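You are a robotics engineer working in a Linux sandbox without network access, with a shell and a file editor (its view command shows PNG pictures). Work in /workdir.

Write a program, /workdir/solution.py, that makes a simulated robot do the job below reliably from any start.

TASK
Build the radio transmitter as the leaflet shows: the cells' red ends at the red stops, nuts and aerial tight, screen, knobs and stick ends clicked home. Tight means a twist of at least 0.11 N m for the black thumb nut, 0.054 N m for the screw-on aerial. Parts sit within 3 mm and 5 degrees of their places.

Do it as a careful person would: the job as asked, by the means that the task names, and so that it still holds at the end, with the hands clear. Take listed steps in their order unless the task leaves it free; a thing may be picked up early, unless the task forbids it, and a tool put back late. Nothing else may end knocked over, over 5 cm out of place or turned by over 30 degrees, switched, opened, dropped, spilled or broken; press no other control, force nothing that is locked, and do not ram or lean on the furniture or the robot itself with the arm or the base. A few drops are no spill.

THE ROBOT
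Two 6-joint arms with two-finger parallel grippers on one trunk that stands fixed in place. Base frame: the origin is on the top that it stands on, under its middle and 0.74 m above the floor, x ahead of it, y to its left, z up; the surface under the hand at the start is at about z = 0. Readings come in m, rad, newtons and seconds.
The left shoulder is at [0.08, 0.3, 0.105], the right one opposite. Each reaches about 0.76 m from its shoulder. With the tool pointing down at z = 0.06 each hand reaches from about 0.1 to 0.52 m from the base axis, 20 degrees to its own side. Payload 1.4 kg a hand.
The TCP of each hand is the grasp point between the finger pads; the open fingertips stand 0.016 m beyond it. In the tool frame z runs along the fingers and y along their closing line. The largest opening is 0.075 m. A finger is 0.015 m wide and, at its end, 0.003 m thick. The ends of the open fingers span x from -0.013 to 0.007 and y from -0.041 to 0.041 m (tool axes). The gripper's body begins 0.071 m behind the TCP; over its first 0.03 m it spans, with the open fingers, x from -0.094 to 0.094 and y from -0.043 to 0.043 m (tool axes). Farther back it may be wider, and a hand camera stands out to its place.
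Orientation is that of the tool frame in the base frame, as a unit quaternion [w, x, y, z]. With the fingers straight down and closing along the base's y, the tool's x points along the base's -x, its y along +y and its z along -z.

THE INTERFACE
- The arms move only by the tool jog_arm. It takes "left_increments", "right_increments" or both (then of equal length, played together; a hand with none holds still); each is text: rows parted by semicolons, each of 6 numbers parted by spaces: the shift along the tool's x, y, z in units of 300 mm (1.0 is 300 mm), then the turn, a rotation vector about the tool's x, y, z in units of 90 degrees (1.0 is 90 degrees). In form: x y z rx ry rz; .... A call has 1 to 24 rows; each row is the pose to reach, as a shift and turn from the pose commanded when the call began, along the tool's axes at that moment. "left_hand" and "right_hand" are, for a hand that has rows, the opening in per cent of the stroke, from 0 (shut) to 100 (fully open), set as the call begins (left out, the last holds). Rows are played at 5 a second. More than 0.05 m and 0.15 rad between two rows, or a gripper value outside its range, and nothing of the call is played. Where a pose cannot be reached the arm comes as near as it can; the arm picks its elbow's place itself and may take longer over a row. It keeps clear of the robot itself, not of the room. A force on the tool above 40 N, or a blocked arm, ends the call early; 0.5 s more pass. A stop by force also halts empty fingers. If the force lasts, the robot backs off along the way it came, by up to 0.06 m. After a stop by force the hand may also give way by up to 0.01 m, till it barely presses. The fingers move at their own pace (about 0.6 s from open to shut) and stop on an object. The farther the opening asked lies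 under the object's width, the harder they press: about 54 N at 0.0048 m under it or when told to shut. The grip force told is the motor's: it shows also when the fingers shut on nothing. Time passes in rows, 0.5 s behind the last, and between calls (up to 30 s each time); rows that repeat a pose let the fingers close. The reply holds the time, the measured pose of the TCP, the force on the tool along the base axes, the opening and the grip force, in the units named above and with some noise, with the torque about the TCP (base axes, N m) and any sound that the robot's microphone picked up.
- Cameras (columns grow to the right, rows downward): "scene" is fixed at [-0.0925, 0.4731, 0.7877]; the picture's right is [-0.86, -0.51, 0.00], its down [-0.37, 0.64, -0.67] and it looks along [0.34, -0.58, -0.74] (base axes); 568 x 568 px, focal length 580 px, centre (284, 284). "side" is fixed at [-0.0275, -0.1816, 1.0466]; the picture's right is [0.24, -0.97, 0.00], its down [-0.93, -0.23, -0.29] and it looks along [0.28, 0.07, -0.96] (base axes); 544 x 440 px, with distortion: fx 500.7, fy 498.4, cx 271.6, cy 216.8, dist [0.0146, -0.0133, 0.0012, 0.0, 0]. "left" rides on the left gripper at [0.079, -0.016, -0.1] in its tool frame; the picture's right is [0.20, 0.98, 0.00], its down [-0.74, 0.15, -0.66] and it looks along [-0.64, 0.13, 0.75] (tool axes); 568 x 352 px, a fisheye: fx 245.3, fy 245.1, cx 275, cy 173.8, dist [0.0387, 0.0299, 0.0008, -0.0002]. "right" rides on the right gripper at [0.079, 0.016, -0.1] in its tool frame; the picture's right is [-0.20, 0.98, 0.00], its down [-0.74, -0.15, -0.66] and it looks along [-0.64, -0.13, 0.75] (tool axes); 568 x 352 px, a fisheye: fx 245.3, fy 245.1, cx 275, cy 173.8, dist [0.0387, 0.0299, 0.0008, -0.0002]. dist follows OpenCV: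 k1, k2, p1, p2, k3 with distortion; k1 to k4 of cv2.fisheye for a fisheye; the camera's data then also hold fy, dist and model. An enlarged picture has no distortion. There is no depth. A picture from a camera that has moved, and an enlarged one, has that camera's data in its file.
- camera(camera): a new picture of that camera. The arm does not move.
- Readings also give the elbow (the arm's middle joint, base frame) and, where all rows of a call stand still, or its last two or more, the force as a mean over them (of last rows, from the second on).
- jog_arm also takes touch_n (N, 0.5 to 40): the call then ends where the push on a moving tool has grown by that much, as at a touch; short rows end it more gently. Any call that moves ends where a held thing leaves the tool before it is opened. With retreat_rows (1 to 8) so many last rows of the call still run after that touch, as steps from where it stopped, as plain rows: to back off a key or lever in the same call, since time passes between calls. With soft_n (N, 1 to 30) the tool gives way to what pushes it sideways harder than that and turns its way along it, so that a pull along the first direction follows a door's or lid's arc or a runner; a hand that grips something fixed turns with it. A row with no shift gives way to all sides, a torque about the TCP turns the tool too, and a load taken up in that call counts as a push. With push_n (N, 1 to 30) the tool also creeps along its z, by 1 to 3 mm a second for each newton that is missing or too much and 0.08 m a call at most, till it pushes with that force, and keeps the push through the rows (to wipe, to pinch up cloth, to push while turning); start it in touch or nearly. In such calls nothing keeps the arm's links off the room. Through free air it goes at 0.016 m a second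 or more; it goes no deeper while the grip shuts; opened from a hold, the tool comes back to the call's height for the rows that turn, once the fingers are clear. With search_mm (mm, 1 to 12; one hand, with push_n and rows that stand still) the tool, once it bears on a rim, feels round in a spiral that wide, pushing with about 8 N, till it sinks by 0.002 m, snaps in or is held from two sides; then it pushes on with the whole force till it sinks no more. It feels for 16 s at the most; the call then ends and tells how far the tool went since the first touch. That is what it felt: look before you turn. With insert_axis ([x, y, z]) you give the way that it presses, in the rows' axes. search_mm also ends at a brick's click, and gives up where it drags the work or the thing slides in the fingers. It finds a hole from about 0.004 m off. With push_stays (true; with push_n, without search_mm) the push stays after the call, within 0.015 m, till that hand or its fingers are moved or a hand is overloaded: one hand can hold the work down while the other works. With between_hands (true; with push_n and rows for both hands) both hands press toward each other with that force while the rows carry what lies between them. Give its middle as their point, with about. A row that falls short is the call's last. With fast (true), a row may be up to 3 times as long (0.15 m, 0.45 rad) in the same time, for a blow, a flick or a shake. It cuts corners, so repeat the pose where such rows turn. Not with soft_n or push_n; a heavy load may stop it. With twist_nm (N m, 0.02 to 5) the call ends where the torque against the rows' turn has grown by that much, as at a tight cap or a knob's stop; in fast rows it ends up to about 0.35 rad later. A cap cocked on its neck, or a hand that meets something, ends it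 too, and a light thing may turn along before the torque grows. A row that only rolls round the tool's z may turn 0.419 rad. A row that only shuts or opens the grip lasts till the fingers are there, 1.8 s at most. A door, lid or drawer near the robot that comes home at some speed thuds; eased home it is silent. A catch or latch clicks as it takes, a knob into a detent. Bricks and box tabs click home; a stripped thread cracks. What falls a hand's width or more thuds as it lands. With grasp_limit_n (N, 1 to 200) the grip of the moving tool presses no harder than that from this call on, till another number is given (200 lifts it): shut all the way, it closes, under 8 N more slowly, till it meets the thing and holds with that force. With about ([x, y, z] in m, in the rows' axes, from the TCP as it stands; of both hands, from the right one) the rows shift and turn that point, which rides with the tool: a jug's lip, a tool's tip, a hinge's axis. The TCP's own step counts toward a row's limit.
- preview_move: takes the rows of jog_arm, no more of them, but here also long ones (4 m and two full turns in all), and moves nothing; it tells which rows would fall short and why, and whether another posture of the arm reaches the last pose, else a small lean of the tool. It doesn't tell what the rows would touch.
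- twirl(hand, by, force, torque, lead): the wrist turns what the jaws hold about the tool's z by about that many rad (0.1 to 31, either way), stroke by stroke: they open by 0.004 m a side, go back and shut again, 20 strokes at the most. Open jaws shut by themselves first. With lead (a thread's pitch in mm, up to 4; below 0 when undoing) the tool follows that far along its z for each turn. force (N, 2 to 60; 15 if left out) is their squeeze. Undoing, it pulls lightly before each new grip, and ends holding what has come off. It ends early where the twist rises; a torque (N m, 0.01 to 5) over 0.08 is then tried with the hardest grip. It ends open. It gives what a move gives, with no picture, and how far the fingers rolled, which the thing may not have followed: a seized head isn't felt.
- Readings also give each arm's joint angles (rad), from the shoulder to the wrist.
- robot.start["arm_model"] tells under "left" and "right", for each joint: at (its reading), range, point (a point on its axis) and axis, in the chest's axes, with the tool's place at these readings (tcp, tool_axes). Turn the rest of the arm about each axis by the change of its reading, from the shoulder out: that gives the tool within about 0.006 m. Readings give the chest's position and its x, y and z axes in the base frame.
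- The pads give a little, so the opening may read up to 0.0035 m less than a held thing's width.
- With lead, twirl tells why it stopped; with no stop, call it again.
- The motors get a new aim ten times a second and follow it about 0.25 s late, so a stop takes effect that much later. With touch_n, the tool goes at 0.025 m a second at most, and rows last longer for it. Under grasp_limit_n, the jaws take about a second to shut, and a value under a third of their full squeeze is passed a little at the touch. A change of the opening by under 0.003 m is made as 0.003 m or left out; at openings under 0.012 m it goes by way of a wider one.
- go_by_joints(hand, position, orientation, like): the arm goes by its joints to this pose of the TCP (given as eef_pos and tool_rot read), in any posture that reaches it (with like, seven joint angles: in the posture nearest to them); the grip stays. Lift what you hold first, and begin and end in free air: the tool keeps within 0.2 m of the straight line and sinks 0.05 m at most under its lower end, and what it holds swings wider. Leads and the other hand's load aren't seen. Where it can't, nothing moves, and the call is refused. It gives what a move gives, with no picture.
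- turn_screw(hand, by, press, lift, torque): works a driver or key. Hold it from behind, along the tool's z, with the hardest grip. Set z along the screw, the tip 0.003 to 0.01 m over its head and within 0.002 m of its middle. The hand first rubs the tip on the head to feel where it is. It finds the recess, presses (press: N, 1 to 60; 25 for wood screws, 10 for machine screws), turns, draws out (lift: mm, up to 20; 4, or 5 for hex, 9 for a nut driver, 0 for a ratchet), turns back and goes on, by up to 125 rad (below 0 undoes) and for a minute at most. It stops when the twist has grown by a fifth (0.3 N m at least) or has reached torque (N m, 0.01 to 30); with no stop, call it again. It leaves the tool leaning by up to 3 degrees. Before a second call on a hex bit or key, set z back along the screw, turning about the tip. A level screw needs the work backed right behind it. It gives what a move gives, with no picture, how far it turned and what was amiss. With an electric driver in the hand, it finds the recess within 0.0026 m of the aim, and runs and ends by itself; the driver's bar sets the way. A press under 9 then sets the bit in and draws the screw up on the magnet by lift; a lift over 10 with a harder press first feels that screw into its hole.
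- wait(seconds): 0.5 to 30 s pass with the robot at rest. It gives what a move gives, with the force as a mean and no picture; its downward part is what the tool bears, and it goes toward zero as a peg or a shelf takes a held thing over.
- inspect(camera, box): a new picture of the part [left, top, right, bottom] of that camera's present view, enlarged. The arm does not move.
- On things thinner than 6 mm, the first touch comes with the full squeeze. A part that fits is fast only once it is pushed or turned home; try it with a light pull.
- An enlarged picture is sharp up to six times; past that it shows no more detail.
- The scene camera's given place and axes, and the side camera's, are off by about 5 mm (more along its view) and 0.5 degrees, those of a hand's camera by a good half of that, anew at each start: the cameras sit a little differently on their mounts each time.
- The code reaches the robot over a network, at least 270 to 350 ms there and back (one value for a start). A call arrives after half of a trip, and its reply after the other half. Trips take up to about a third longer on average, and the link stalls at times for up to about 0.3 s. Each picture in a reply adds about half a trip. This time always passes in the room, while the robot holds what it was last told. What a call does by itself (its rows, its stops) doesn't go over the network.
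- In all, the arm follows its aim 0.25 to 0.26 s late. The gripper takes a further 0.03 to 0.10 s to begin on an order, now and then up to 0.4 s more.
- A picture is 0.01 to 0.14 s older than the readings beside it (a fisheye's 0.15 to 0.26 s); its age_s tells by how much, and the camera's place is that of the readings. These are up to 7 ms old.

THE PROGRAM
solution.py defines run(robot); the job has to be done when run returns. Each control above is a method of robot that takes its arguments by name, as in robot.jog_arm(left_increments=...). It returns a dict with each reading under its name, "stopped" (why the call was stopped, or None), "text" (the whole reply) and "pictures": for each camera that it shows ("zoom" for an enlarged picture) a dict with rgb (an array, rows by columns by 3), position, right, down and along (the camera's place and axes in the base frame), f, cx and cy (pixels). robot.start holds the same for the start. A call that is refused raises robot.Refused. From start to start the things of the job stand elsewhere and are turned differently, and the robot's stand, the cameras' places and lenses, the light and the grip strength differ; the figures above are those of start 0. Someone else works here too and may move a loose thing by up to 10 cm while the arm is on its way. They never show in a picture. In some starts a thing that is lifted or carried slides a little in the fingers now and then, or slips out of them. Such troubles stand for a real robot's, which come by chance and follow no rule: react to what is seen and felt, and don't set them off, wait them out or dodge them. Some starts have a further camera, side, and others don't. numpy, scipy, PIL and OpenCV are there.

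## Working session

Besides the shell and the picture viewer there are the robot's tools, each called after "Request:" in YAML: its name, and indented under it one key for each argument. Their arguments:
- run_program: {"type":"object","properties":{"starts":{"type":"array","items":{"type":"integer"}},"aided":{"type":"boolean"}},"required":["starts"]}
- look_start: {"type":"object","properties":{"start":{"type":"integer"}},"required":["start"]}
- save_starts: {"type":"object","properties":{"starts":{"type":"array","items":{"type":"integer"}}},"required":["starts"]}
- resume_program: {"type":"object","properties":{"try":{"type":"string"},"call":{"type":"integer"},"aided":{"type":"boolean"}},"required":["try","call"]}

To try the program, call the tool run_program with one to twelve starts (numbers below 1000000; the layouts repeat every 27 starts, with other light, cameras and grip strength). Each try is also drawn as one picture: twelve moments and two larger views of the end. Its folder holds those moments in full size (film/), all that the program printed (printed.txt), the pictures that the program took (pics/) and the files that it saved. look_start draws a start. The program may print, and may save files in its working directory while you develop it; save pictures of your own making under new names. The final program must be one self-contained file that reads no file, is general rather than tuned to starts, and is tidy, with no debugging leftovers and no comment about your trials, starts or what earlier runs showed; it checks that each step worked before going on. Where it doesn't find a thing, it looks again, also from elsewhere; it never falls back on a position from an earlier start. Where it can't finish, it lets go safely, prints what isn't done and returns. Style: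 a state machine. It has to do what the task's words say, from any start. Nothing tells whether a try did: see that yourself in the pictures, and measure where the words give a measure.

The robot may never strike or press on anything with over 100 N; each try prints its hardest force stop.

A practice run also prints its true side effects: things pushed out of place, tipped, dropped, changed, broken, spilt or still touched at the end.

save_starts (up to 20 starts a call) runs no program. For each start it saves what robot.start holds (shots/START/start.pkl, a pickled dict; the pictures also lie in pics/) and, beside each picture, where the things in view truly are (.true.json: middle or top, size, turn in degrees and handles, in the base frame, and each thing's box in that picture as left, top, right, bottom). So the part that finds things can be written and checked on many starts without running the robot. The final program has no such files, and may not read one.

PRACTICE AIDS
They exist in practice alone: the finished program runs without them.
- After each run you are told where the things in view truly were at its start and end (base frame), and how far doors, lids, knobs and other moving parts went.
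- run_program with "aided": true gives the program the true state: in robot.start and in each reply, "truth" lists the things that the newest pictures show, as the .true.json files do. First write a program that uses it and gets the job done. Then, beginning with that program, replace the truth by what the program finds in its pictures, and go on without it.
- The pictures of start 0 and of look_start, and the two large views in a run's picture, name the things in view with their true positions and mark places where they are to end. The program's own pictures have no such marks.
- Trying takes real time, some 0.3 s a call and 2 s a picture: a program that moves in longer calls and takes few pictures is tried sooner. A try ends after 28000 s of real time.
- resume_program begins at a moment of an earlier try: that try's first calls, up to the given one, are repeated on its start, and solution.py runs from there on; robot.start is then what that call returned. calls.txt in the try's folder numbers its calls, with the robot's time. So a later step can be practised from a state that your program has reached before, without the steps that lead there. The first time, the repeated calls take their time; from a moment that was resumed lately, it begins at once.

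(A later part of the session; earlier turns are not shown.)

```bash
cd /workdir; bash tools/build.sh src/z_dev.py exp/tight.py; echo /workdir/runs/011_start15/ck/0390.pkl > resume.txt; rm -f stop.txt; ls runs/011_start15/ck/; cat src/e_arm.py | sed -n 1,120p
```

```text
2556 solution.py
0108.pkl
0138.pkl
0166.pkl
0183.pkl
0207.pkl
0228.pkl
0256.pkl
0280.pkl
0296.pkl
0322.pkl
0344.pkl
0364.pkl
0390.pkl
0417.pkl
0432.pkl
0469.pkl
0484.pkl
0511.pkl
0529.pkl
0556.pkl
0577.pkl
0601.pkl
0604.pkl
0606.pkl
0608.pkl
0610.pkl
0612.pkl
0614.pkl
0616.pkl
0618.pkl
0620.pkl
0622.pkl
0624.pkl
0626.pkl


# ---------------------------------------------------------------- the arms and how far their readings are off

SHOULDER, UPPER_ARM, FOREARM, WRIST, TOOL = 0.02, 0.264, (-0.06, 0, 0.245), 0.074, (0.044, 0, 0.1664)
LINKS = ((2, (0, 0, 0)), (1, (SHOULDER, 0, 0)), (1, (0, 0, UPPER_ARM)), (1, FOREARM), (0, (0, 0, WRIST)), (2, (0, 0, 0)))
LIMITS = np.array([[-2.58, 2.58], [-1.536, 2.059], [0.035, 3.054], [-1.536, 1.536], [-1.536, 1.536], [-2.059, 2.059]])
MASSES = ((1, 1.47, (0, 0, 0.13)), (2, 1.0, (-0.05, 0, 0.12)), (3, 0.47, (0, 0, 0.05)), (4, 0.4, (0, 0, 0.02)),
          (5, 0.7, (0.01, 0, 0.07)))
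STIFFNESS = np.array([80, 80, 80, 9, 9, 9])
TRAIL = np.array([0.16, 0.36, 0.23, 0.17, 0.21, 0.25]) * DEG
PLAY = 0.1 * DEG


def chain(joints):
    """The frames of the six links and of the tool, seen from the arm's foot, for rows of joint angles."""
    joints = np.atleast_2d(joints)
    frames = np.tile(np.eye(4), (7, len(joints), 1, 1))
    for number, (axis, offset) in enumerate(LINKS):
        first, second, step = (axis + 1) % 3, (axis + 2) % 3, frames[number]
        step[:, first, first] = step[:, second, second] = np.cos(joints[:, number])
        step[:, second, first] = np.sin(joints[:, number])
        step[:, first, second] = -step[:, second, first]
        step[:, :3, 3] = offset
        if number:
            frames[number] = frames[number - 1] @ step
    frames[6] = frames[5] @ frame(None, TOOL)
    return frames


def joint_axes(frames):
    return np.array([frames[number, :, :3, axis] for number, (axis, _) in enumerate(LINKS)])


def weight_torques(frames):
    torques = np.zeros(frames.shape[1:2] + (6,))
    axes = joint_axes(frames)
    for link, mass, centre in MASSES:
        lever = frames[link, :, :3, :3] @ centre + frames[link, :, :3, 3] - frames[:link + 1, :, :3, 3]
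        moment = lever[..., 0] * axes[:link + 1, :, 1] - lever[..., 1] * axes[:link + 1, :, 0]
        torques[:, :link + 1] += 9.81 * mass * moment.T
    return torques


def joints_for(poses):
    """The joint angles for tool poses seen from the arm's foot; the arm is stretched where one is too far."""
    x, y, z = np.moveaxis(poses[..., :3, 3] - poses[..., :3, :3] @ TOOL, -1, 0)
    swing = np.arctan2(y, x)
    cos, sin = np.cos(swing)[..., None], np.sin(swing)[..., None]
    ahead, aside = cos * poses[..., 0, :3] + sin * poses[..., 1, :3], cos * poses[..., 1, :3] - sin * poses[..., 0, :3]
    pitch = np.arctan2(ahead[..., 2], poses[..., 2, 2]) % (2 * np.pi)
    out, up = np.hypot(x, y) - SHOULDER - WRIST * np.sin(pitch), z - WRIST * np.cos(pitch)
    forearm = math.hypot(FOREARM[0], FOREARM[2])
    bend = np.arccos(np.clip((out ** 2 + up ** 2 - UPPER_ARM ** 2 - forearm ** 2) / (2 * UPPER_ARM * forearm), -1, 1))
    shoulder = np.arctan2(out, up) - np.arctan2(forearm * np.sin(bend), UPPER_ARM + forearm * np.cos(bend))
    elbow = bend + math.atan2(-FOREARM[0], FOREARM[2])
    return np.stack([swing, shoulder, elbow, pitch - shoulder - elbow, -np.arcsin(np.clip(aside[..., 2], -1, 1)),
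                     np.arctan2(aside[..., 0], aside[..., 1])], -1)


def joint_room(joints):
    """How far, in rad, the arm is from a joint's stop or from being stretched."""
    return np.minimum(np.minimum(joints - LIMITS[:, 0], LIMITS[:, 1] - joints).min(-1), (joints[..., 2] - 0.45) / 2)


def lead_for(swing):
    """How far a motor's aim has to lie past its goal to make up for the friction, after so long a swing."""
    lead = 0
    for _ in range(8):
        lead = TRAIL * np.tanh(0.8 * (swing + lead) / TRAIL)
    return lead


def strain_for(joints, force):
    """How far the motors' aims have to lie past the joints for the tool to press with a force, and with no torque."""
    frames = chain(joints)
    torques = np.cross(joint_axes(frames), frames[6, :, :3, 3] - frames[:6, :, :3, 3]) @ force
    return (torques.T / STIFFNESS).reshape(np.shape(joints))


def in_rows(corners, shift, turn):
    """Joint angles along straight lines through the corners, with no more than that shift and turn of the tool between two."""
    path = []
    for start, end in zip(corners, corners[1:]):
        shares = np.linspace(0, 1, 100)
        poses = chain(start + np.outer(shares, end - start))[6]
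        turns = np.linalg.norm(np.diff(poses[:, :3, :3], axis=0), axis=(1, 2)) / 2 ** 0.5
        rows = np.r_[0, np.cumsum(np.maximum(norm(np.diff(poses[:, :3, 3], axis=0)) / shift, turns / turn) + 1e-9)]
        count = int(rows[-1]) + 1
        path += list(start + np.outer(np.interp(np.arange(1, count + 1) * rows[-1] / count, rows, shares), end - start))
    return path


class Arm:
    """Turns the motors' readings into true poses and back.

    The errors are the joints' offsets, their sag under weight, the shift and tilt of the arm's foot,
    and the shift and turn of the camera about the fingertips.
    """

    USUAL = np.r_[np.zeros(6), np.array([0, 0.06, -0.08, 0.55, 0.85, 0.1]) * DEG, 0, 0, -3 * MM, 0, -0.9 * DEG, np.zeros(6)]
    SPREAD = np.r_[np.array([0.6, 0.8, 1.5, 2.5, 2.0, 2.0, 0.01, 0.06, 0.15, 0.3, 0.4, 0.15]) * DEG,
                   np.array([10, 3, 2]) * MM, [0.4 * DEG] * 2, [0.25 * MM] * 3, [0.3 * DEG] * 3]

    def __init__(self, foot, mount):
        self.foot, self.mount, self.errors = np.array(foot), mount, self.USUAL.copy()

    def stand(self):
        return frame(rot([*self.errors[15:17], 0]), self.foot + self.errors[12:15])

    def camera(self):
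        """The camera's pose in the tool frame."""
        tips = frame(None, [0, 0, FINGERTIP])
        return nudged(tips, self.errors[17:]) @ inverse(tips) @ self.mount

    def give(self, joints, play=0.0):
        """How far the links stand from where the motors are."""
        give = self.errors[:6] + self.errors[6:12] * weight_torques(chain(joints))
        give[:, 0] += play
        return give
```

Request:
resume_program:
  try: "011_start15"
  call: 390
  aided: true

```text
start 15: the program ran to its end; ended at 1274 s after 254 calls; force stops 0; side effects: none; picture: runs/015_start15/film.png
truly, at the start (base frame, m): transmitter back shell middle [0.187, 0.13, 0.026], turned 24.0 degrees; transmitter face shell middle [0.419, 0.337, 0.019], turned 94.0 degrees; main board middle [0.382, 0.577, 0.019], turned 164.0 degrees; radio module middle [0.158, -0.171, 0.023], turned -13.0 degrees; red stick gimbal middle [0.375, 0.068, 0.025], turned -119.0 degrees; toggle unit middle [0.472, 0.121, 0.026], turned -47.0 degrees; green round cell middle [0.243, -0.05, 0.013], turned -103.0 degrees; blue stick gimbal middle [0.222, 0.477, 0.025], turned 176.0 degrees; toggle unit middle [0.174, -0.012, 0.026], turned -95.0 degrees; green round cell middle [0.29, -0.061, 0.013], turned -103.0 degrees; display screen middle [0.375, -0.008, 0.01], turned -122.0 degrees; black thumb nut middle [0.42, -0.15, 0.009], turned -9.0 degrees; silver stick end middle [0.154, -0.074, 0.007], turned 113.0 degrees; yellow knob middle [0.463, 0.047, 0.008], turned 57.0 degrees; black thumb nut middle [0.387, -0.208, 0.009], turned -12.0 degrees; silver stick end middle [0.355, -0.288, 0.007], turned -173.0 degrees
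truly, at the end (base frame, m): transmitter back shell middle [0.184, 0.131, 0.026], turned 25.0 degrees; transmitter face shell middle [0.185, 0.13, 0.037], turned 25.0 degrees; main board middle [0.196, 0.105, 0.033], turned 25.0 degrees; radio module middle [0.163, 0.177, 0.027], turned -157.0 degrees; red stick gimbal middle [0.14, 0.126, 0.029], turned -155.0 degrees; toggle unit middle [0.217, 0.202, 0.03], turned -66.0 degrees; blue stick gimbal middle [0.216, 0.16, 0.029], turned 115.0 degrees; toggle unit middle [0.108, 0.153, 0.03], turned -65.0 degrees; display screen middle [0.196, 0.105, 0.026], turned 25.0 degrees; black thumb nut middle [0.118, 0.097, 0.051], turned -82.0 degrees; silver stick end middle [0.154, -0.074, 0.007], turned 113.0 degrees; yellow knob middle [0.463, 0.047, 0.008], turned 57.0 degrees; black thumb nut middle [0.253, 0.159, 0.055], turned -78.0 degrees; silver stick end middle [0.355, -0.288, 0.007], turned -173.0 degrees; yellow knob middle [0.467, -0.093, 0.008], turned -157.0 degrees; screw-on aerial middle [0.163, 0.177, 0.069], turned 162.0 degrees
```

```bash
cd /workdir; grep -v "glide\|take_aim\|stroke" runs/015_start15/log.txt | cut -c1-260 | head -150; cat runs/015_start15/printed.txt | tail
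```

```text
 390  669.8 == choose thumb nut pat 1.00 real 3 cpu 2
 390  669.8 plan thumb nut [ 0.42 -0.15  0.01] 2 0.0s [('right', 0, '', 22, 36, 0.06, array([ 0.42, -0.15,  0.  ])), ('right', 0, '', 22, 36, 0.27, array([0.13, 0.1 , 0.04]))]
 390  669.8 == approach thumb nut pat 0.97 real 3 cpu 2
 392  675.0    travel left 2 q [ 0.1 -0.1  1.6  1.4 -0.   0.3] left [ 0.14 -0.51  0.91  0.09 -0.34 -0.59]
 397  680.2    travel right 2 q [ 0.3   0.54  1.28  1.29 -0.01  0.99] left [-2.24 -0.17 -2.71 -0.45  0.44 -0.01]
 398  680.2  pic 1 locate thumb nut True 0.712 290 moved [ 0.12  0.46 -0.67  0.06  0.03  0.49] z -1.4 tilt 0.08
 398  680.2 merit 0.769
 398  680.2 == grasp thumb nut pat 0.97 real 15 cpu 3
 401  686.5    jog_arm right {'right_hand': 0.0} F [0.1, -0.8, -0.6] T 0.0 op 0.021 59.8  
 403  688.2  pic 2 load thumb nut True 0.582 off [-0.09  0.13  0.66 -0.26  1.08  0.08] 
 403  688.2 == carry thumb nut pat 0.97 real 27 cpu 3
 405  697.6    travel right 5 q [ 1.53  0.47  1.36  1.27 -0.04 -1.7 ] left [ 1.03 -0.17 -0.28  0.04 -0.1   0.03]
 406  697.6  pic 3 load thumb nut True 0.607 off [-0.13  0.19  0.52 -0.17  0.86  0.04] 
 406  697.6  pic 3 locate face shell True 0.841 118 moved [-1.17  0.37 -0.69  0.14 -0.14  0.32] z 16.2 tilt 0.40
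 406  697.6    guide back shell 0.615 34 [ 0.28  0.33 -0.01 -0.02  0.01 -0.09]
 406  697.6 == align thumb nut pat 0.97 real 43 cpu 3
 408  699.5  pic 4 load thumb nut True 0.648 off [-0.64  0.07  1.31 -0.07  1.07 -0.17] SLID
 408  699.5  pic 4 locate face shell True 0.847 109 moved [-0.42 -0.34 -0.12  0.03 -0.08 -0.13] z 16.1 tilt 0.47
 408  699.5    guide back shell 0.0 11 [0. 0. 0. 0. 0. 0.]
 412  704.5 == insert thumb nut pat 0.97 real 52 cpu 4
 416  710.4    press 2.5 [ 0.11 -0.46  3.73 -0.13 -0.13  0.14]
 416  710.4 == start_thread thumb nut pat 0.97 real 65 cpu 4 h 3.7
 416  710.4 == run_down thumb nut pat 0.97 real 65 cpu 4
 435  839.2    jog_arm right {'fast': True, 'twist_nm': 0.064, 'right_hand': 0.0} F [0.1, 2.3, 0.6] T -0.11 op 0.021 60.7 STOP stopped in row 4 (right hand): the torque grew by the amount asked; the commanded pose is now the measured one
 435  839.2 == tighten thumb nut pat 0.97 real 296 cpu 4
 438  841.9 TRUTH ('ace shell', [0.184, 0.13, 0.037], 25.0, 0) ('thumb nut', [0.117, 0.097, 0.051], -16.0, 0)
 438  841.9 fit 0.756 [-1.47  0.59 -0.1  -1.17 -0.06  1.19]
 438  841.9  pic 5 locate face shell True 0.764 399 moved [-1.6   0.82  0.83  0.    0.17  0.57] z 16.9 tilt 0.41
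 439  844.5    jog_arm right {'right_hand': 0.0} F [0.1, 0.3, 1.0] T 0.04 op 0.021 60.3  
 440  846.1    press 8 [ -1.58  -0.34  -1.09  -0.88  -0.09 -80.56]
 442  858.3 LEVEL 0.08 False turned 58.1 T [-0.07, 0.16, 0.05] 
 445  862.0 TRUTH ('ace shell', [0.184, 0.13, 0.037], 25.0, 0) ('thumb nut', [0.118, 0.097, 0.051], -82.0, 0)
 445  862.0 fit 0.717 [-0.97  0.58 -0.44 -1.1  -0.12 -0.18]
 445  862.0  pic 6 locate face shell True 0.768 384 moved [-0.82  0.54  0.44  0.01  0.11  0.13] z 17.3 tilt 0.41
 445  862.0 == check thumb nut pat 0.97 real 351 cpu 5 h -1.8
 449  867.1  pic 7 locate face shell True 0.81 382 moved [ 0.37 -1.01 -0.62 -0.01  0.05 -0.05] z 16.7 tilt 0.41
 449  867.1    seated? thumb nut 0.738 [-0.37 -0.12 -0.94 -2.05 -0.04 -0.17]
 449  867.1 == choose thumb nut pat 1.00 real 356 cpu 5
 449  867.1 plan thumb nut [ 0.39 -0.21  0.01] 1 0.5s [('right', 0, '', 22, 36, 0.0, array([ 0.39, -0.21,  0.  ])), ('right', 0, '', 22, 36, 0.01, array([ 0.18, -0.01,  0.  ]))]
 449  867.1 == approach thumb nut pat 0.97 real 356 cpu 6
 453  874.0    travel right 3 q [ 0.29  0.42  1.47  1.23 -0.   -0.08] left [-0.55  1.44  0.03  0.14  0.05  0.  ]
 454  874.0  pic 8 locate thumb nut True 0.712 285 moved [ 0.31  0.25 -0.67  0.08  0.05 -3.34] z -1.2 tilt 0.10
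 454  874.0 merit 0.779
 454  874.0 == grasp thumb nut pat 0.97 real 362 cpu 6
 457  880.2    jog_arm right {'right_hand': 0.0} F [0.1, 0.1, 1.0] T 0.03 op 0.021 59.9  
 459  881.8  pic 9 load thumb nut True 0.593 off [-0.96  0.04  0.99 -0.1   1.11  0.18] SLID
 459  881.8 == set_down thumb nut pat 0.97 real 371 cpu 7
 460  886.5    travel right 7 q [ 1.19  0.32  1.74  1.03 -0.02  0.12] left [ 1.43 -0.31  0.43  0.03 -0.25  0.14]
 461  886.5  pic 10 load thumb nut True 0.6 off [ 0.   -0.06 -0.    0.07 -0.06  0.05] 
 468  896.5  pic 11 locate thumb nut True 0.722 300 moved [-0.13 -0.36  0.47 -0.02 -0.01 -1.61] z -1.7 tilt 0.08
 468  896.5 == choose thumb nut pat 0.97 real 393 cpu 7
 468  896.5 plan thumb nut [ 0.18 -0.01  0.01] 1 0.1s [('left', 0, '', 22, 36, 0.06, array([ 0.18, -0.01,  0.  ])), ('left', 0, '', 22, 36, 0.08, array([0.26, 0.16, 0.04]))]
 468  896.5 == approach thumb nut pat 0.95 real 393 cpu 7
 469  900.7    travel right 3 q [-0.1  -0.11  1.61  1.4   0.01  0.12] left [0.87 0.59 0.23 0.5  0.13 0.09]
 473  905.9    travel left 2 q [-1.05  0.35  1.58  1.29  0.01 -1.03] left [-1.98  0.57 -1.81  0.32  0.12 -0.14]
 474  905.9  pic 12 locate thumb nut True 0.684 285 moved [1.58 0.42 0.23 0.   0.01 2.33] z -1.5 tilt 0.08
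 474  905.9 merit 0.76
 474  905.9 == grasp thumb nut pat 0.95 real 403 cpu 8
 479  914.5    jog_arm left {'left_hand': 0.0} F [0.3, -0.7, 0.1] T 0.03 op 0.021 60.0  
 481  916.1  pic 13 load thumb nut True 0.556 off [ 2.    0.23 -1.09 -0.18  1.23 -0.26] SLID
 481  916.1 == carry thumb nut pat 0.95 real 417 cpu 8
 482  919.8    travel left 5 q [-0.59  0.1   1.87  1.22 -0.    0.03] left [-1.68 -0.69 -2.12  0.03  0.4  -0.1 ]
 483  919.8  pic 14 load thumb nut True 0.659 off [ 0.    0.07 -0.   -0.07  0.1  -0.13] 
 483  919.8  pic 14 locate face shell True 0.833 129 moved [ 1.08  0.1  -0.25 -0.22  0.02  0.01] z 16.5 tilt 0.21
 483  919.8    guide back shell 0.773 41 [-1.32 -0.26 -0.04 -0.02 -0.02  0.13]
 483  919.8 == align thumb nut pat 0.95 real 425 cpu 9
 486  922.6  pic 15 load thumb nut True 0.654 off [ 0.01  0.07 -0.05 -0.09  0.04 -0.11] 
 486  922.6  pic 15 locate face shell True 0.834 107 moved [ 0.13 -0.32 -0.23 -0.1   0.06  0.02] z 16.2 tilt 0.18
 486  922.6    guide back shell 0.0 8 [0. 0. 0. 0. 0. 0.]
 488  925.6 == insert thumb nut pat 0.95 real 435 cpu 9
 492  931.6    press 2.5 [ 0.04 -0.46  4.74 -0.05  0.01  0.04]
 492  931.6 == start_thread thumb nut pat 0.95 real 452 cpu 9 h 4.7
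 492  931.6 == run_down thumb nut pat 0.95 real 452 cpu 9
 493  933.2    jog_arm left {'fast': True, 'twist_nm': 0.064, 'left_hand': 0.0} F [0.2, 1.1, 0.9] T -0.04 op 0.021 60.3 STOP stopped in row 4 (left hand): the torque grew by the amount asked; the commanded pose is now the measured one
 493  933.2 == tighten thumb nut pat 0.95 real 455 cpu 9
 496  936.2 TRUTH ('ace shell', [0.184, 0.13, 0.037], 25.0, 0) ('thumb nut', [0.253, 0.159, 0.055], -13.0, 0)
 496  936.2 fit 0.726 [0.95 0.79 2.92 0.35 0.66 0.59]
 496  936.2  pic 16 locate face shell True 0.663 249 moved [-1.17  1.53  0.51 -0.06 -0.18  0.09] z 16.7 tilt 0.04
 497  938.6    jog_arm left {'left_hand': 0.0} F [0.4, 0.0, 1.4] T -0.02 op 0.021 60.1  
 498  940.2    press 8 [-1.5   0.1  -1.23  1.28  1.83 24.66]
 500  950.9 LEVEL 0.16 False turned 55.4 T [-0.11, -0.29, 0.0] 
 503  954.6 TRUTH ('ace shell', [0.184, 0.13, 0.037], 25.0, 0) ('thumb nut', [0.253, 0.159, 0.055], -77.0, 0)
 503  954.6 fit 0.822 [ 2.07 -1.23  3.11  0.06  1.06 -0.78]
 503  954.6  pic 17 locate face shell True 0.682 249 moved [ 0.28 -0.24  0.45 -0.07 -0.15 -0.11] z 17.2 tilt 0.18
 503  954.6 == check thumb nut pat 0.95 real 502 cpu 10 h -1.0
 507  959.7  pic 18 locate face shell True 0.77 250 moved [-1.14 -0.02  0.32  0.1  -0.12  0.01] z 17.5 tilt 0.30
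 507  959.7    seated? thumb nut 0.829 [ 2.02 -0.89  1.95 -0.13  1.82 -1.18]
 507  959.7 == choose aerial pat 1.00 real 507 cpu 10
 507  959.7 plan aerial [ 0.47 -0.15  0.01] 1 0.9s [('right', 45, '', 11, 25, 0.47, array([ 0.48, -0.12,  0.01])), ('right', 45, '', 11, 25, 0.48, array([0.3 , 0.03, 0.  ]))]
 507  959.7 == approach aerial pat 0.97 real 508 cpu 11
 508  964.0    travel left 2 q [ 0.1  -0.1   1.6   1.39 -0.   -0.34] left [-1.15 -0.73  0.51 -0.18  0.34 -0.31]
 512  969.7    travel right 2 q [ 0.13  0.41  1.61  0.81 -0.8  -1.2 ] left [-0.73 -0.27  0.77  0.35  0.24 -0.2 ]
 513  969.7  pic 19 locate aerial True 0.745 354 moved [-0.51 -1.81  1.28 -0.39  0.03 -0.26] z 9.2 tilt 93.40
 513  969.7 merit 0.77
 513  969.7 == grasp aerial pat 0.97 real 517 cpu 12
 518  978.0    jog_arm right {'right_hand': 0.0} F [0.7, -0.2, -0.4] T 0.01 op 0.009 60.7  
 520  979.7  pic 20 load aerial True 0.433 off [ 0.38  0.33  1.6  -0.08 -0.24 -0.22] SLID
 520  979.7 == set_down aerial pat 0.97 real 527 cpu 12
 522  987.8    travel right 7 q [ 0.56  0.5   1.81  0.79 -0.8   1.6 ] left [ 0.67 -0.06  1.81  0.19 -0.14  0.07]
 523  987.8  pic 21 load aerial True 0.42 off [-0.1   0.19  0.01 -0.06 -0.13 -0.09] 
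 529  996.2  pic 22 locate aerial True 0.506 217 moved [ 0.48 -0.26  0.42 -0.02  0.02 -0.05] z 0.4 tilt 0.49
 529  996.2 == choose aerial pat 0.97 real 545 cpu 13
 529  996.2 plan aerial [0.3  0.03 0.03] 1 0.0s [('left', 0, '', 15, 29, 0.1, array([0.3 , 0.03, 0.  ])), ('left', 0, '', 15, 29, 0.07, array([0.17, 0.18, 0.04]))]
 529  996.2 == approach aerial pat 0.95 real 545 cpu 13
 530 1000.1    travel right 3 q [-0.09 -0.1   1.6   1.4   0.    0.51] left [-0.24 -1.89  0.11  0.17  0.06 -0.16]
 534 1004.5    travel left 2 q [-0.69  0.35  1.59  1.28  0.01 -1.74] left [ 1.93  1.14  0.17  0.12 -0.17  0.06]
 535 1004.5  pic 23 locate aerial True 0.648 357 moved [-0.38 -2.66 -0.08  0.05  0.01 -0.4 ] z 0.3 tilt 0.53
 535 1004.5 merit 0.727
 535 1004.5 == grasp aerial pat 0.95 real 553 cpu 13
 540 1012.7    jog_arm left {'left_hand': 0.0} F [-0.5, 0.9, -0.4] T -0.02 op 0.015 60.1  
 542 1014.4  pic 24 load aerial True 0.566 off [-0.31  0.12 -0.25 -0.08  0.51 -0.01] 
 542 1014.4 == carry aerial pat 0.95 real 564 cpu 13
 543 1020.7    travel left 5 q [-0.9  -0.23  2.17  1.27  0.01  0.41] left [ 0.85  0.69 -0.08  0.07 -0.15 -0.07]
 544 1020.7  pic 25 load aerial True 0.648 off [-1.54  0.42  1.83  0.16  1.13 -0.02] SLID
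 544 1020.7  pic 25 locate face shell True 0.729 405 moved [ 1.49 -0.54 -0.09  0.13  0.1   0.05] z 17.4 tilt 0.28
 544 1020.7    guide module 0.821 48 [ 0.5  -0.43  0.02  0.02  0.02  0.  ]
 544 1020.7 == align aerial pat 0.95 real 576 cpu 14
 547 1023.8  pic 26 load aerial True 0.63 off [ 0.07 -0.05  0.1   0.08  0.25  0.01] 
 547 1023.8  pic 26 locate face shell True 0.736 249 moved [ 0.21 -0.08  0.21 -0.09  0.09 -0.09] z 17.6 tilt 0.15
 547 1023.8    guide module 0.0 0 [ 0.  0.  0.  0.  0. -0.]
 550 1027.8 == insert aerial pat 0.95 real 590 cpu 14
 553 1032.3    press 2.5 [-0.45  0.27  3.45 -0.24 -0.01 -0.17]
 553 1032.3 == start_thread aerial pat 0.95 real 603 cpu 14 h 3.4
 553 1032.3 == run_down aerial pat 0.95 real 603 cpu 14
 578 1182.0    jog_arm left {'fast': True, 'twist_nm': 0.034, 'left_hand': 0.0} F [-0.8, 0.3, -0.6] T -0.06 op 0.015 60.2 STOP stopped in row 5 (left hand): the torque grew by the amount asked; the commanded pose is now the measured one
 578 1182.0 == tighten aerial pat 0.95 real 988 cpu 15
 581 1184.5 TRUTH ('ace shell', [0.185, 0.13, 0.037], 25.0, 0) ('io module', [0.163, 0.177, 0.027], -155.0, 0) ('on aerial', [0.163, 0.177, 0.069], 178.0, 0)
 581 1184.5 fit 0.691 [-1.07 -0.02  0.   -0.21  0.42  0.62]
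 581 1184.5  pic 27 locate face shell True 0.628 340 moved [-0.56  0.55 -0.06  0.03 -0.06  0.27] z 17.6 tilt 0.21
 582 1187.0    jog_arm left {'left_hand': 0.0} F [-0.4, -0.1, 0.8] T 0.0 op 0.015 59.8  
 583 1188.6    press 8 [ 2.04 -2.47 -0.54  1.09  1.22 47.91]
 584 1190.2    jog_arm left {'twist_nm': 0.05} F [-0.2, 0.0, 0.7] T -0.01 op 0.015 59.3 STOP stopped in row 4 (left hand): the torque grew by the amount asked; the commanded pose is now the measured one
 584 1190.2 LEVEL 0.05 True turned 1.8 T [0.0, 0.02, -0.01] 
 588 1194.3 TRUTH ('ace shell', [0.185, 0.13, 0.037], 25.0, 0) ('io module', [0.163, 0.177, 0.027], -155.0, 0) ('on aerial', [0.163, 0.177, 0.069], 176.0, 0)
 588 1194.3 fit 0.702 [-0.65  0.15  0.29 -0.27  0.19  0.47]
 588 1194.3  pic 28 locate face shell True 0.607 334 moved [-0.15 -0.23 -0.12  0.02 -0.07 -0.15] z 17.4 tilt 0.28
 589 1196.8    jog_arm left {'left_hand': 0.0} F [-1.1, 0.1, 0.3] T 0.01 op 0.015 60.5  
 590 1198.4    press 8 [ 2.8  -2.48  0.67  0.48  1.11 48.22]
 591 1200.6    jog_arm left {'twist_nm': 0.07} F [-0.2, 0.8, -0.2] T -0.01 op 0.015 60.0 STOP stopped in row 5 (left hand): the torque grew by the amount asked; the commanded pose is now the measured one
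 591 1200.6 LEVEL 0.07 True turned 3.8 T [-0.01, 0.0, -0.01] 
 595 1204.5 TRUTH ('ace shell', [0.185, 0.13, 0.037], 25.0, 0) ('io module', [0.163, 0.177, 0.027], -157.0, 0) ('on aerial', [0.163, 0.177, 0.069], 171.0, 0)
 595 1204.5 fit 0.699 [-0.16  0.16  0.45 -0.19  0.02  0.21]
 595 1204.5  pic 29 locate face shell True 0.651 332 moved [ 0.12 -0.06 -0.03  0.02 -0.07  0.01] z 17.4 tilt 0.35
 596 1206.9    jog_arm left {'left_hand': 0.0} F [0.1, 0.0, 1.0] T 0.04 op 0.014 59.9  
 597 1208.5    press 8 [ 1.9  -2.85  0.93  0.45  1.03 48.08]
 598 1210.2    jog_arm left {'twist_nm': 0.09} F [0.1, 0.0, 0.1] T -0.03 op 0.014 60.5 STOP stopped in row 4 (left hand): the torque grew by the amount asked; the commanded pose is now the measured one
 598 1210.2 LEVEL 0.09 True turned 2.8 T [0.0, 0.02, -0.03] 
 602 1214.2 TRUTH ('ace shell', [0.185, 0.13, 0.037], 25.0, 0) ('io module', [0.163, 0.177, 0.027], -157.0, 0) ('on aerial', [0.163, 0.177, 0.069], 168.0, 0)
 602 1214.2 fit 0.687 [-0.2   0.06  0.32 -0.21  0.26  0.3 ]
 602 1214.2  pic 30 locate face shell True 0.664 338 moved [ 0.03 -0.05 -0.09  0.   -0.06  0.02] z 17.3 tilt 0.41
```

View /workdir/runs/015_start15/film.png

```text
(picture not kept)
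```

```bash
cd /workdir; grep "LEVEL\|TRUTH\|STOP" runs/015_start15/log.txt | cut -c1-200 | tail -22; grep "stroke" runs/015_start15/log.txt | cut -c1-100 | sed -n '1,26p;30,56p'
```

```text
 588 1194.3 TRUTH ('ace shell', [0.185, 0.13, 0.037], 25.0, 0) ('io module', [0.163, 0.177, 0.027], -155.0, 0) ('on aerial', [0.163, 0.177, 0.069], 176.0, 0)
 591 1200.6    jog_arm left {'twist_nm': 0.07} F [-0.2, 0.8, -0.2] T -0.01 op 0.015 60.0 STOP stopped in row 5 (left hand): the torque grew by the amount asked; the commanded pose is now the measured 
 591 1200.6 LEVEL 0.07 True turned 3.8 T [-0.01, 0.0, -0.01] 
 595 1204.5 TRUTH ('ace shell', [0.185, 0.13, 0.037], 25.0, 0) ('io module', [0.163, 0.177, 0.027], -157.0, 0) ('on aerial', [0.163, 0.177, 0.069], 171.0, 0)
 598 1210.2    jog_arm left {'twist_nm': 0.09} F [0.1, 0.0, 0.1] T -0.03 op 0.014 60.5 STOP stopped in row 4 (left hand): the torque grew by the amount asked; the commanded pose is now the measured on
 598 1210.2 LEVEL 0.09 True turned 2.8 T [0.0, 0.02, -0.03] 
 602 1214.2 TRUTH ('ace shell', [0.185, 0.13, 0.037], 25.0, 0) ('io module', [0.163, 0.177, 0.027], -157.0, 0) ('on aerial', [0.163, 0.177, 0.069], 168.0, 0)
 605 1221.2    jog_arm left {'twist_nm': 0.11} F [1.1, 0.5, 0.6] T 0.03 op 0.014 59.8 STOP stopped in row 7 (left hand): the torque grew by the amount asked; the commanded pose is now the measured one
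 605 1221.2 LEVEL 0.11 True turned 5.5 T [-0.01, -0.02, 0.03] 
 609 1225.2 TRUTH ('ace shell', [0.185, 0.13, 0.037], 25.0, 0) ('io module', [0.163, 0.177, 0.027], -157.0, 0) ('on aerial', [0.163, 0.177, 0.069], 162.0, 0)
 612 1230.8    jog_arm left {'twist_nm': 0.14} F [0.6, -0.5, 0.2] T 0.05 op 0.015 59.9 STOP stopped in row 4 (left hand): the torque grew by the amount asked; the commanded pose is now the measured on
 612 1230.8 LEVEL 0.14 True turned 0.7 T [-0.05, -0.01, 0.05] 
 616 1234.6 TRUTH ('ace shell', [0.185, 0.13, 0.037], 25.0, 0) ('io module', [0.163, 0.177, 0.027], -157.0, 0) ('on aerial', [0.163, 0.177, 0.069], 162.0, 0)
 619 1240.5    jog_arm left {'twist_nm': 0.18} F [-0.2, 1.0, -0.4] T 0.08 op 0.015 59.7 STOP stopped in row 4 (left hand): the torque grew by the amount asked; the commanded pose is now the measured o
 619 1240.5 LEVEL 0.18 True turned 1.3 T [-0.01, 0.01, 0.08] 
 623 1244.4 TRUTH ('ace shell', [0.185, 0.13, 0.037], 25.0, 0) ('io module', [0.163, 0.177, 0.027], -157.0, 0) ('on aerial', [0.163, 0.177, 0.069], 162.0, 0)
 626 1250.3    jog_arm left {'twist_nm': 0.25} F [0.3, 0.0, 1.0] T 0.08 op 0.015 59.6 STOP stopped in row 5 (left hand): the torque grew by the amount asked; the commanded pose is now the measured one
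 626 1250.3 LEVEL 0.25 True turned 1.5 T [0.0, 0.0, 0.08] 
 630 1254.2 TRUTH ('ace shell', [0.185, 0.13, 0.037], 25.0, 0) ('io module', [0.163, 0.177, 0.027], -157.0, 0) ('on aerial', [0.163, 0.177, 0.069], 162.0, 0)
 633 1261.1    jog_arm left {'twist_nm': 0.35} F [-0.1, -0.9, -0.3] T 0.11 op 0.015 60.4 STOP stopped in row 7 (left hand): the torque grew by the amount asked; the commanded pose is now the measured 
 633 1261.1 LEVEL 0.35 True turned 4.9 T [-0.01, 0.0, 0.11] 
 637 1265.0 TRUTH ('ace shell', [0.185, 0.13, 0.037], 25.0, 0) ('io module', [0.163, 0.177, 0.027], -157.0, 0) ('on aerial', [0.163, 0.177, 0.069], 162.0, 0)
 417  720.1    stroke 23 by 3.01 left [-0.77  0.38 -1.98  0.24  0.48 -0.24]
 418  723.5    stroke 11 by -2.45 left [-0.87 -0.15 -0.1   0.01 -0.06  0.04]
 419  734.2    stroke 23 by 3.01 left [ 0.2  -0.22  1.51  0.41  0.06 -0.31]
 420  738.0    stroke 13 by -3.02 left [-0.88 -0.74  0.22 -0.07  0.08 -0.07]
 421  748.2    stroke 23 by 3.02 left [ 0.01  0.17  0.61  0.29  0.09 -0.06]
 422  751.9    stroke 13 by -3.02 left [-0.58  0.16  0.2  -0.07  0.08  0.04]
 423  761.7    stroke 23 by 3.01 left [ 1.6  -0.34  0.75  0.2  -0.24 -0.31]
 424  766.0    stroke 13 by -3.01 left [-0.19 -0.66 -0.09  0.06  0.17  0.29]
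 425  776.2    stroke 23 by 3.01 left [ 0.92  0.16  0.23  0.23 -0.13 -0.31]
 426  780.1    stroke 13 by -3.00 left [ 0.01 -0.65  0.22 -0.08  0.09  0.51]
 427  790.9    stroke 23 by 3.01 left [ 2.27 -0.42  1.36  0.23 -0.12 -0.31]
 428  794.8    stroke 13 by -3.02 left [-0.79 -1.33  0.44 -0.21 -0.01 -0.18]
 429  805.0    stroke 23 by 3.02 left [ 2.68 -1.03  1.09  0.03 -0.42 -0.52]
 430  808.9    stroke 13 by -3.01 left [-0.77 -0.84 -0.17 -0.19  0.11  0.29]
 431  819.3    stroke 23 by 3.00 left [ 2.39 -0.84  0.68  0.03 -0.43 -0.63]
 432  823.5    stroke 13 by -3.01 left [ 0.01 -1.34 -0.54 -0.29  0.14 -0.08]
 433  833.4    stroke 23 by 3.01 left [ 3.47 -1.33  0.34 -0.29 -0.33 -0.53]
 434  837.2    stroke 13 by -3.02 left [-0.88 -1.36 -0.28 -0.04  0.19 -0.07]
 435  839.2    stroke 23 by 0.28 left [  -0.66    2.2    -0.33    0.66    0.26 -167.48]
 437  841.9    stroke 1 by 0.50 left [-0.67  0.17 -0.09 -0.01  0.17 -0.07]
 442  858.3    stroke 32 by 1.01 left [ 1.3   0.31  1.61  0.07  0.23 -0.3 ]
 444  862.0    stroke 6 by -1.01 left [-0.5  -1.43  1.61  0.27 -0.04  0.03]
 493  933.2    stroke 15 by 0.13 left [  -1.44    1.94   -2.29    1.     -0.18 -111.21]
 495  936.2    stroke 4 by -0.50 left [ 1.71 -1.09  3.35 -0.4  -0.59 -0.22]
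 500  950.9    stroke 32 by 0.97 left [ 0.96 -0.35  3.22  0.03 -0.17 -0.09]
 502  954.6    stroke 6 by -0.97 left [ 0.27  0.98  2.23 -0.25 -0.27 -0.11]
 557 1053.5    stroke 13 by -2.80 left [-0.71 -0.06 -0.72  0.21  0.37 -0.19]
 558 1062.3    stroke 23 by 2.80 left [ 1.04  0.58 -0.27  0.42 -0.18  0.05]
 559 1066.2    stroke 13 by -2.79 left [-0.58 -0.12 -0.78  0.09  0.36  0.26]
 560 1074.0    stroke 23 by 2.80 left [ 0.72  0.05 -0.51  0.41 -0.05  0.29]
 561 1077.8    stroke 13 by -2.80 left [-0.72 -0.48 -0.76  0.1   0.25 -0.08]
 562 1087.2    stroke 23 by 2.79 left [ 0.66  0.05 -0.03  0.31 -0.29 -0.17]
 563 1091.1    stroke 13 by -2.79 left [-0.77  0.71 -0.16  0.1   0.24  0.27]
 564 1099.4    stroke 23 by 2.79 left [ 1.18  0.51  0.45  0.31 -0.08  0.17]
 565 1103.2    stroke 13 by -2.79 left [-1.01 -0.32  0.04 -0.03  0.35  0.14]
 566 1111.8    stroke 23 by 2.79 left [ 1.02  0.69  0.38  0.32 -0.31 -0.17]
 567 1115.6    stroke 13 by -2.79 left [-1.23 -0.78 -0.73 -0.03  0.24  0.15]
 568 1124.6    stroke 23 by 2.80 left [ 0.94  0.33 -0.2   0.54 -0.37  0.19]
 569 1128.5    stroke 13 by -2.80 left [ 0.09 -0.55 -0.31  0.21  0.37 -0.08]
 570 1138.3    stroke 23 by 2.79 left [ 0.13  0.25  0.13  0.63  0.17 -0.3 ]
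 571 1142.2    stroke 13 by -2.78 left [-0.51  0.05 -0.1   0.12  0.03  0.27]
 572 1150.4    stroke 23 by 2.80 left [ 0.04  0.23 -0.21  0.41 -0.15  0.18]
 573 1154.3    stroke 13 by -2.80 left [-1.1   0.15 -0.63  0.1   0.14  0.27]
 574 1163.8    stroke 23 by 2.78 left [ 0.44  0.38 -0.34  0.31 -0.09 -0.41]
 575 1167.7    stroke 13 by -2.78 left [-0.72 -0.57 -0.45  0.09  0.25  0.04]
 576 1175.9    stroke 23 by 2.80 left [ 0.34  0.34  0.02  0.42 -0.27  0.06]
 577 1179.7    stroke 13 by -2.80 left [-0.7  -0.03 -0.31 -0.    0.12  0.15]
 578 1182.0    stroke 23 by 0.30 left [  -0.5     1.18   -0.5     0.04   -0.37 -164.  ]
 580 1184.5    stroke 1 by 0.27 left [-0.04 -1.16  0.61 -0.02 -0.18 -0.45]
 584 1190.2    stroke 32 by 0.03 left [  0.71  -0.11   0.84   0.06  -0.24 -62.14]
 587 1194.3    stroke 2 by -0.03 left [0.36 0.04 0.1  0.18 0.11 0.02]
 591 1200.6    stroke 32 by 0.07 left [  0.04   1.    -0.22   0.21   0.14 -59.18]
 594 1204.5    stroke 2 by -0.07 left [ 0.1   0.78 -0.27  0.25  0.33 -0.01]
```

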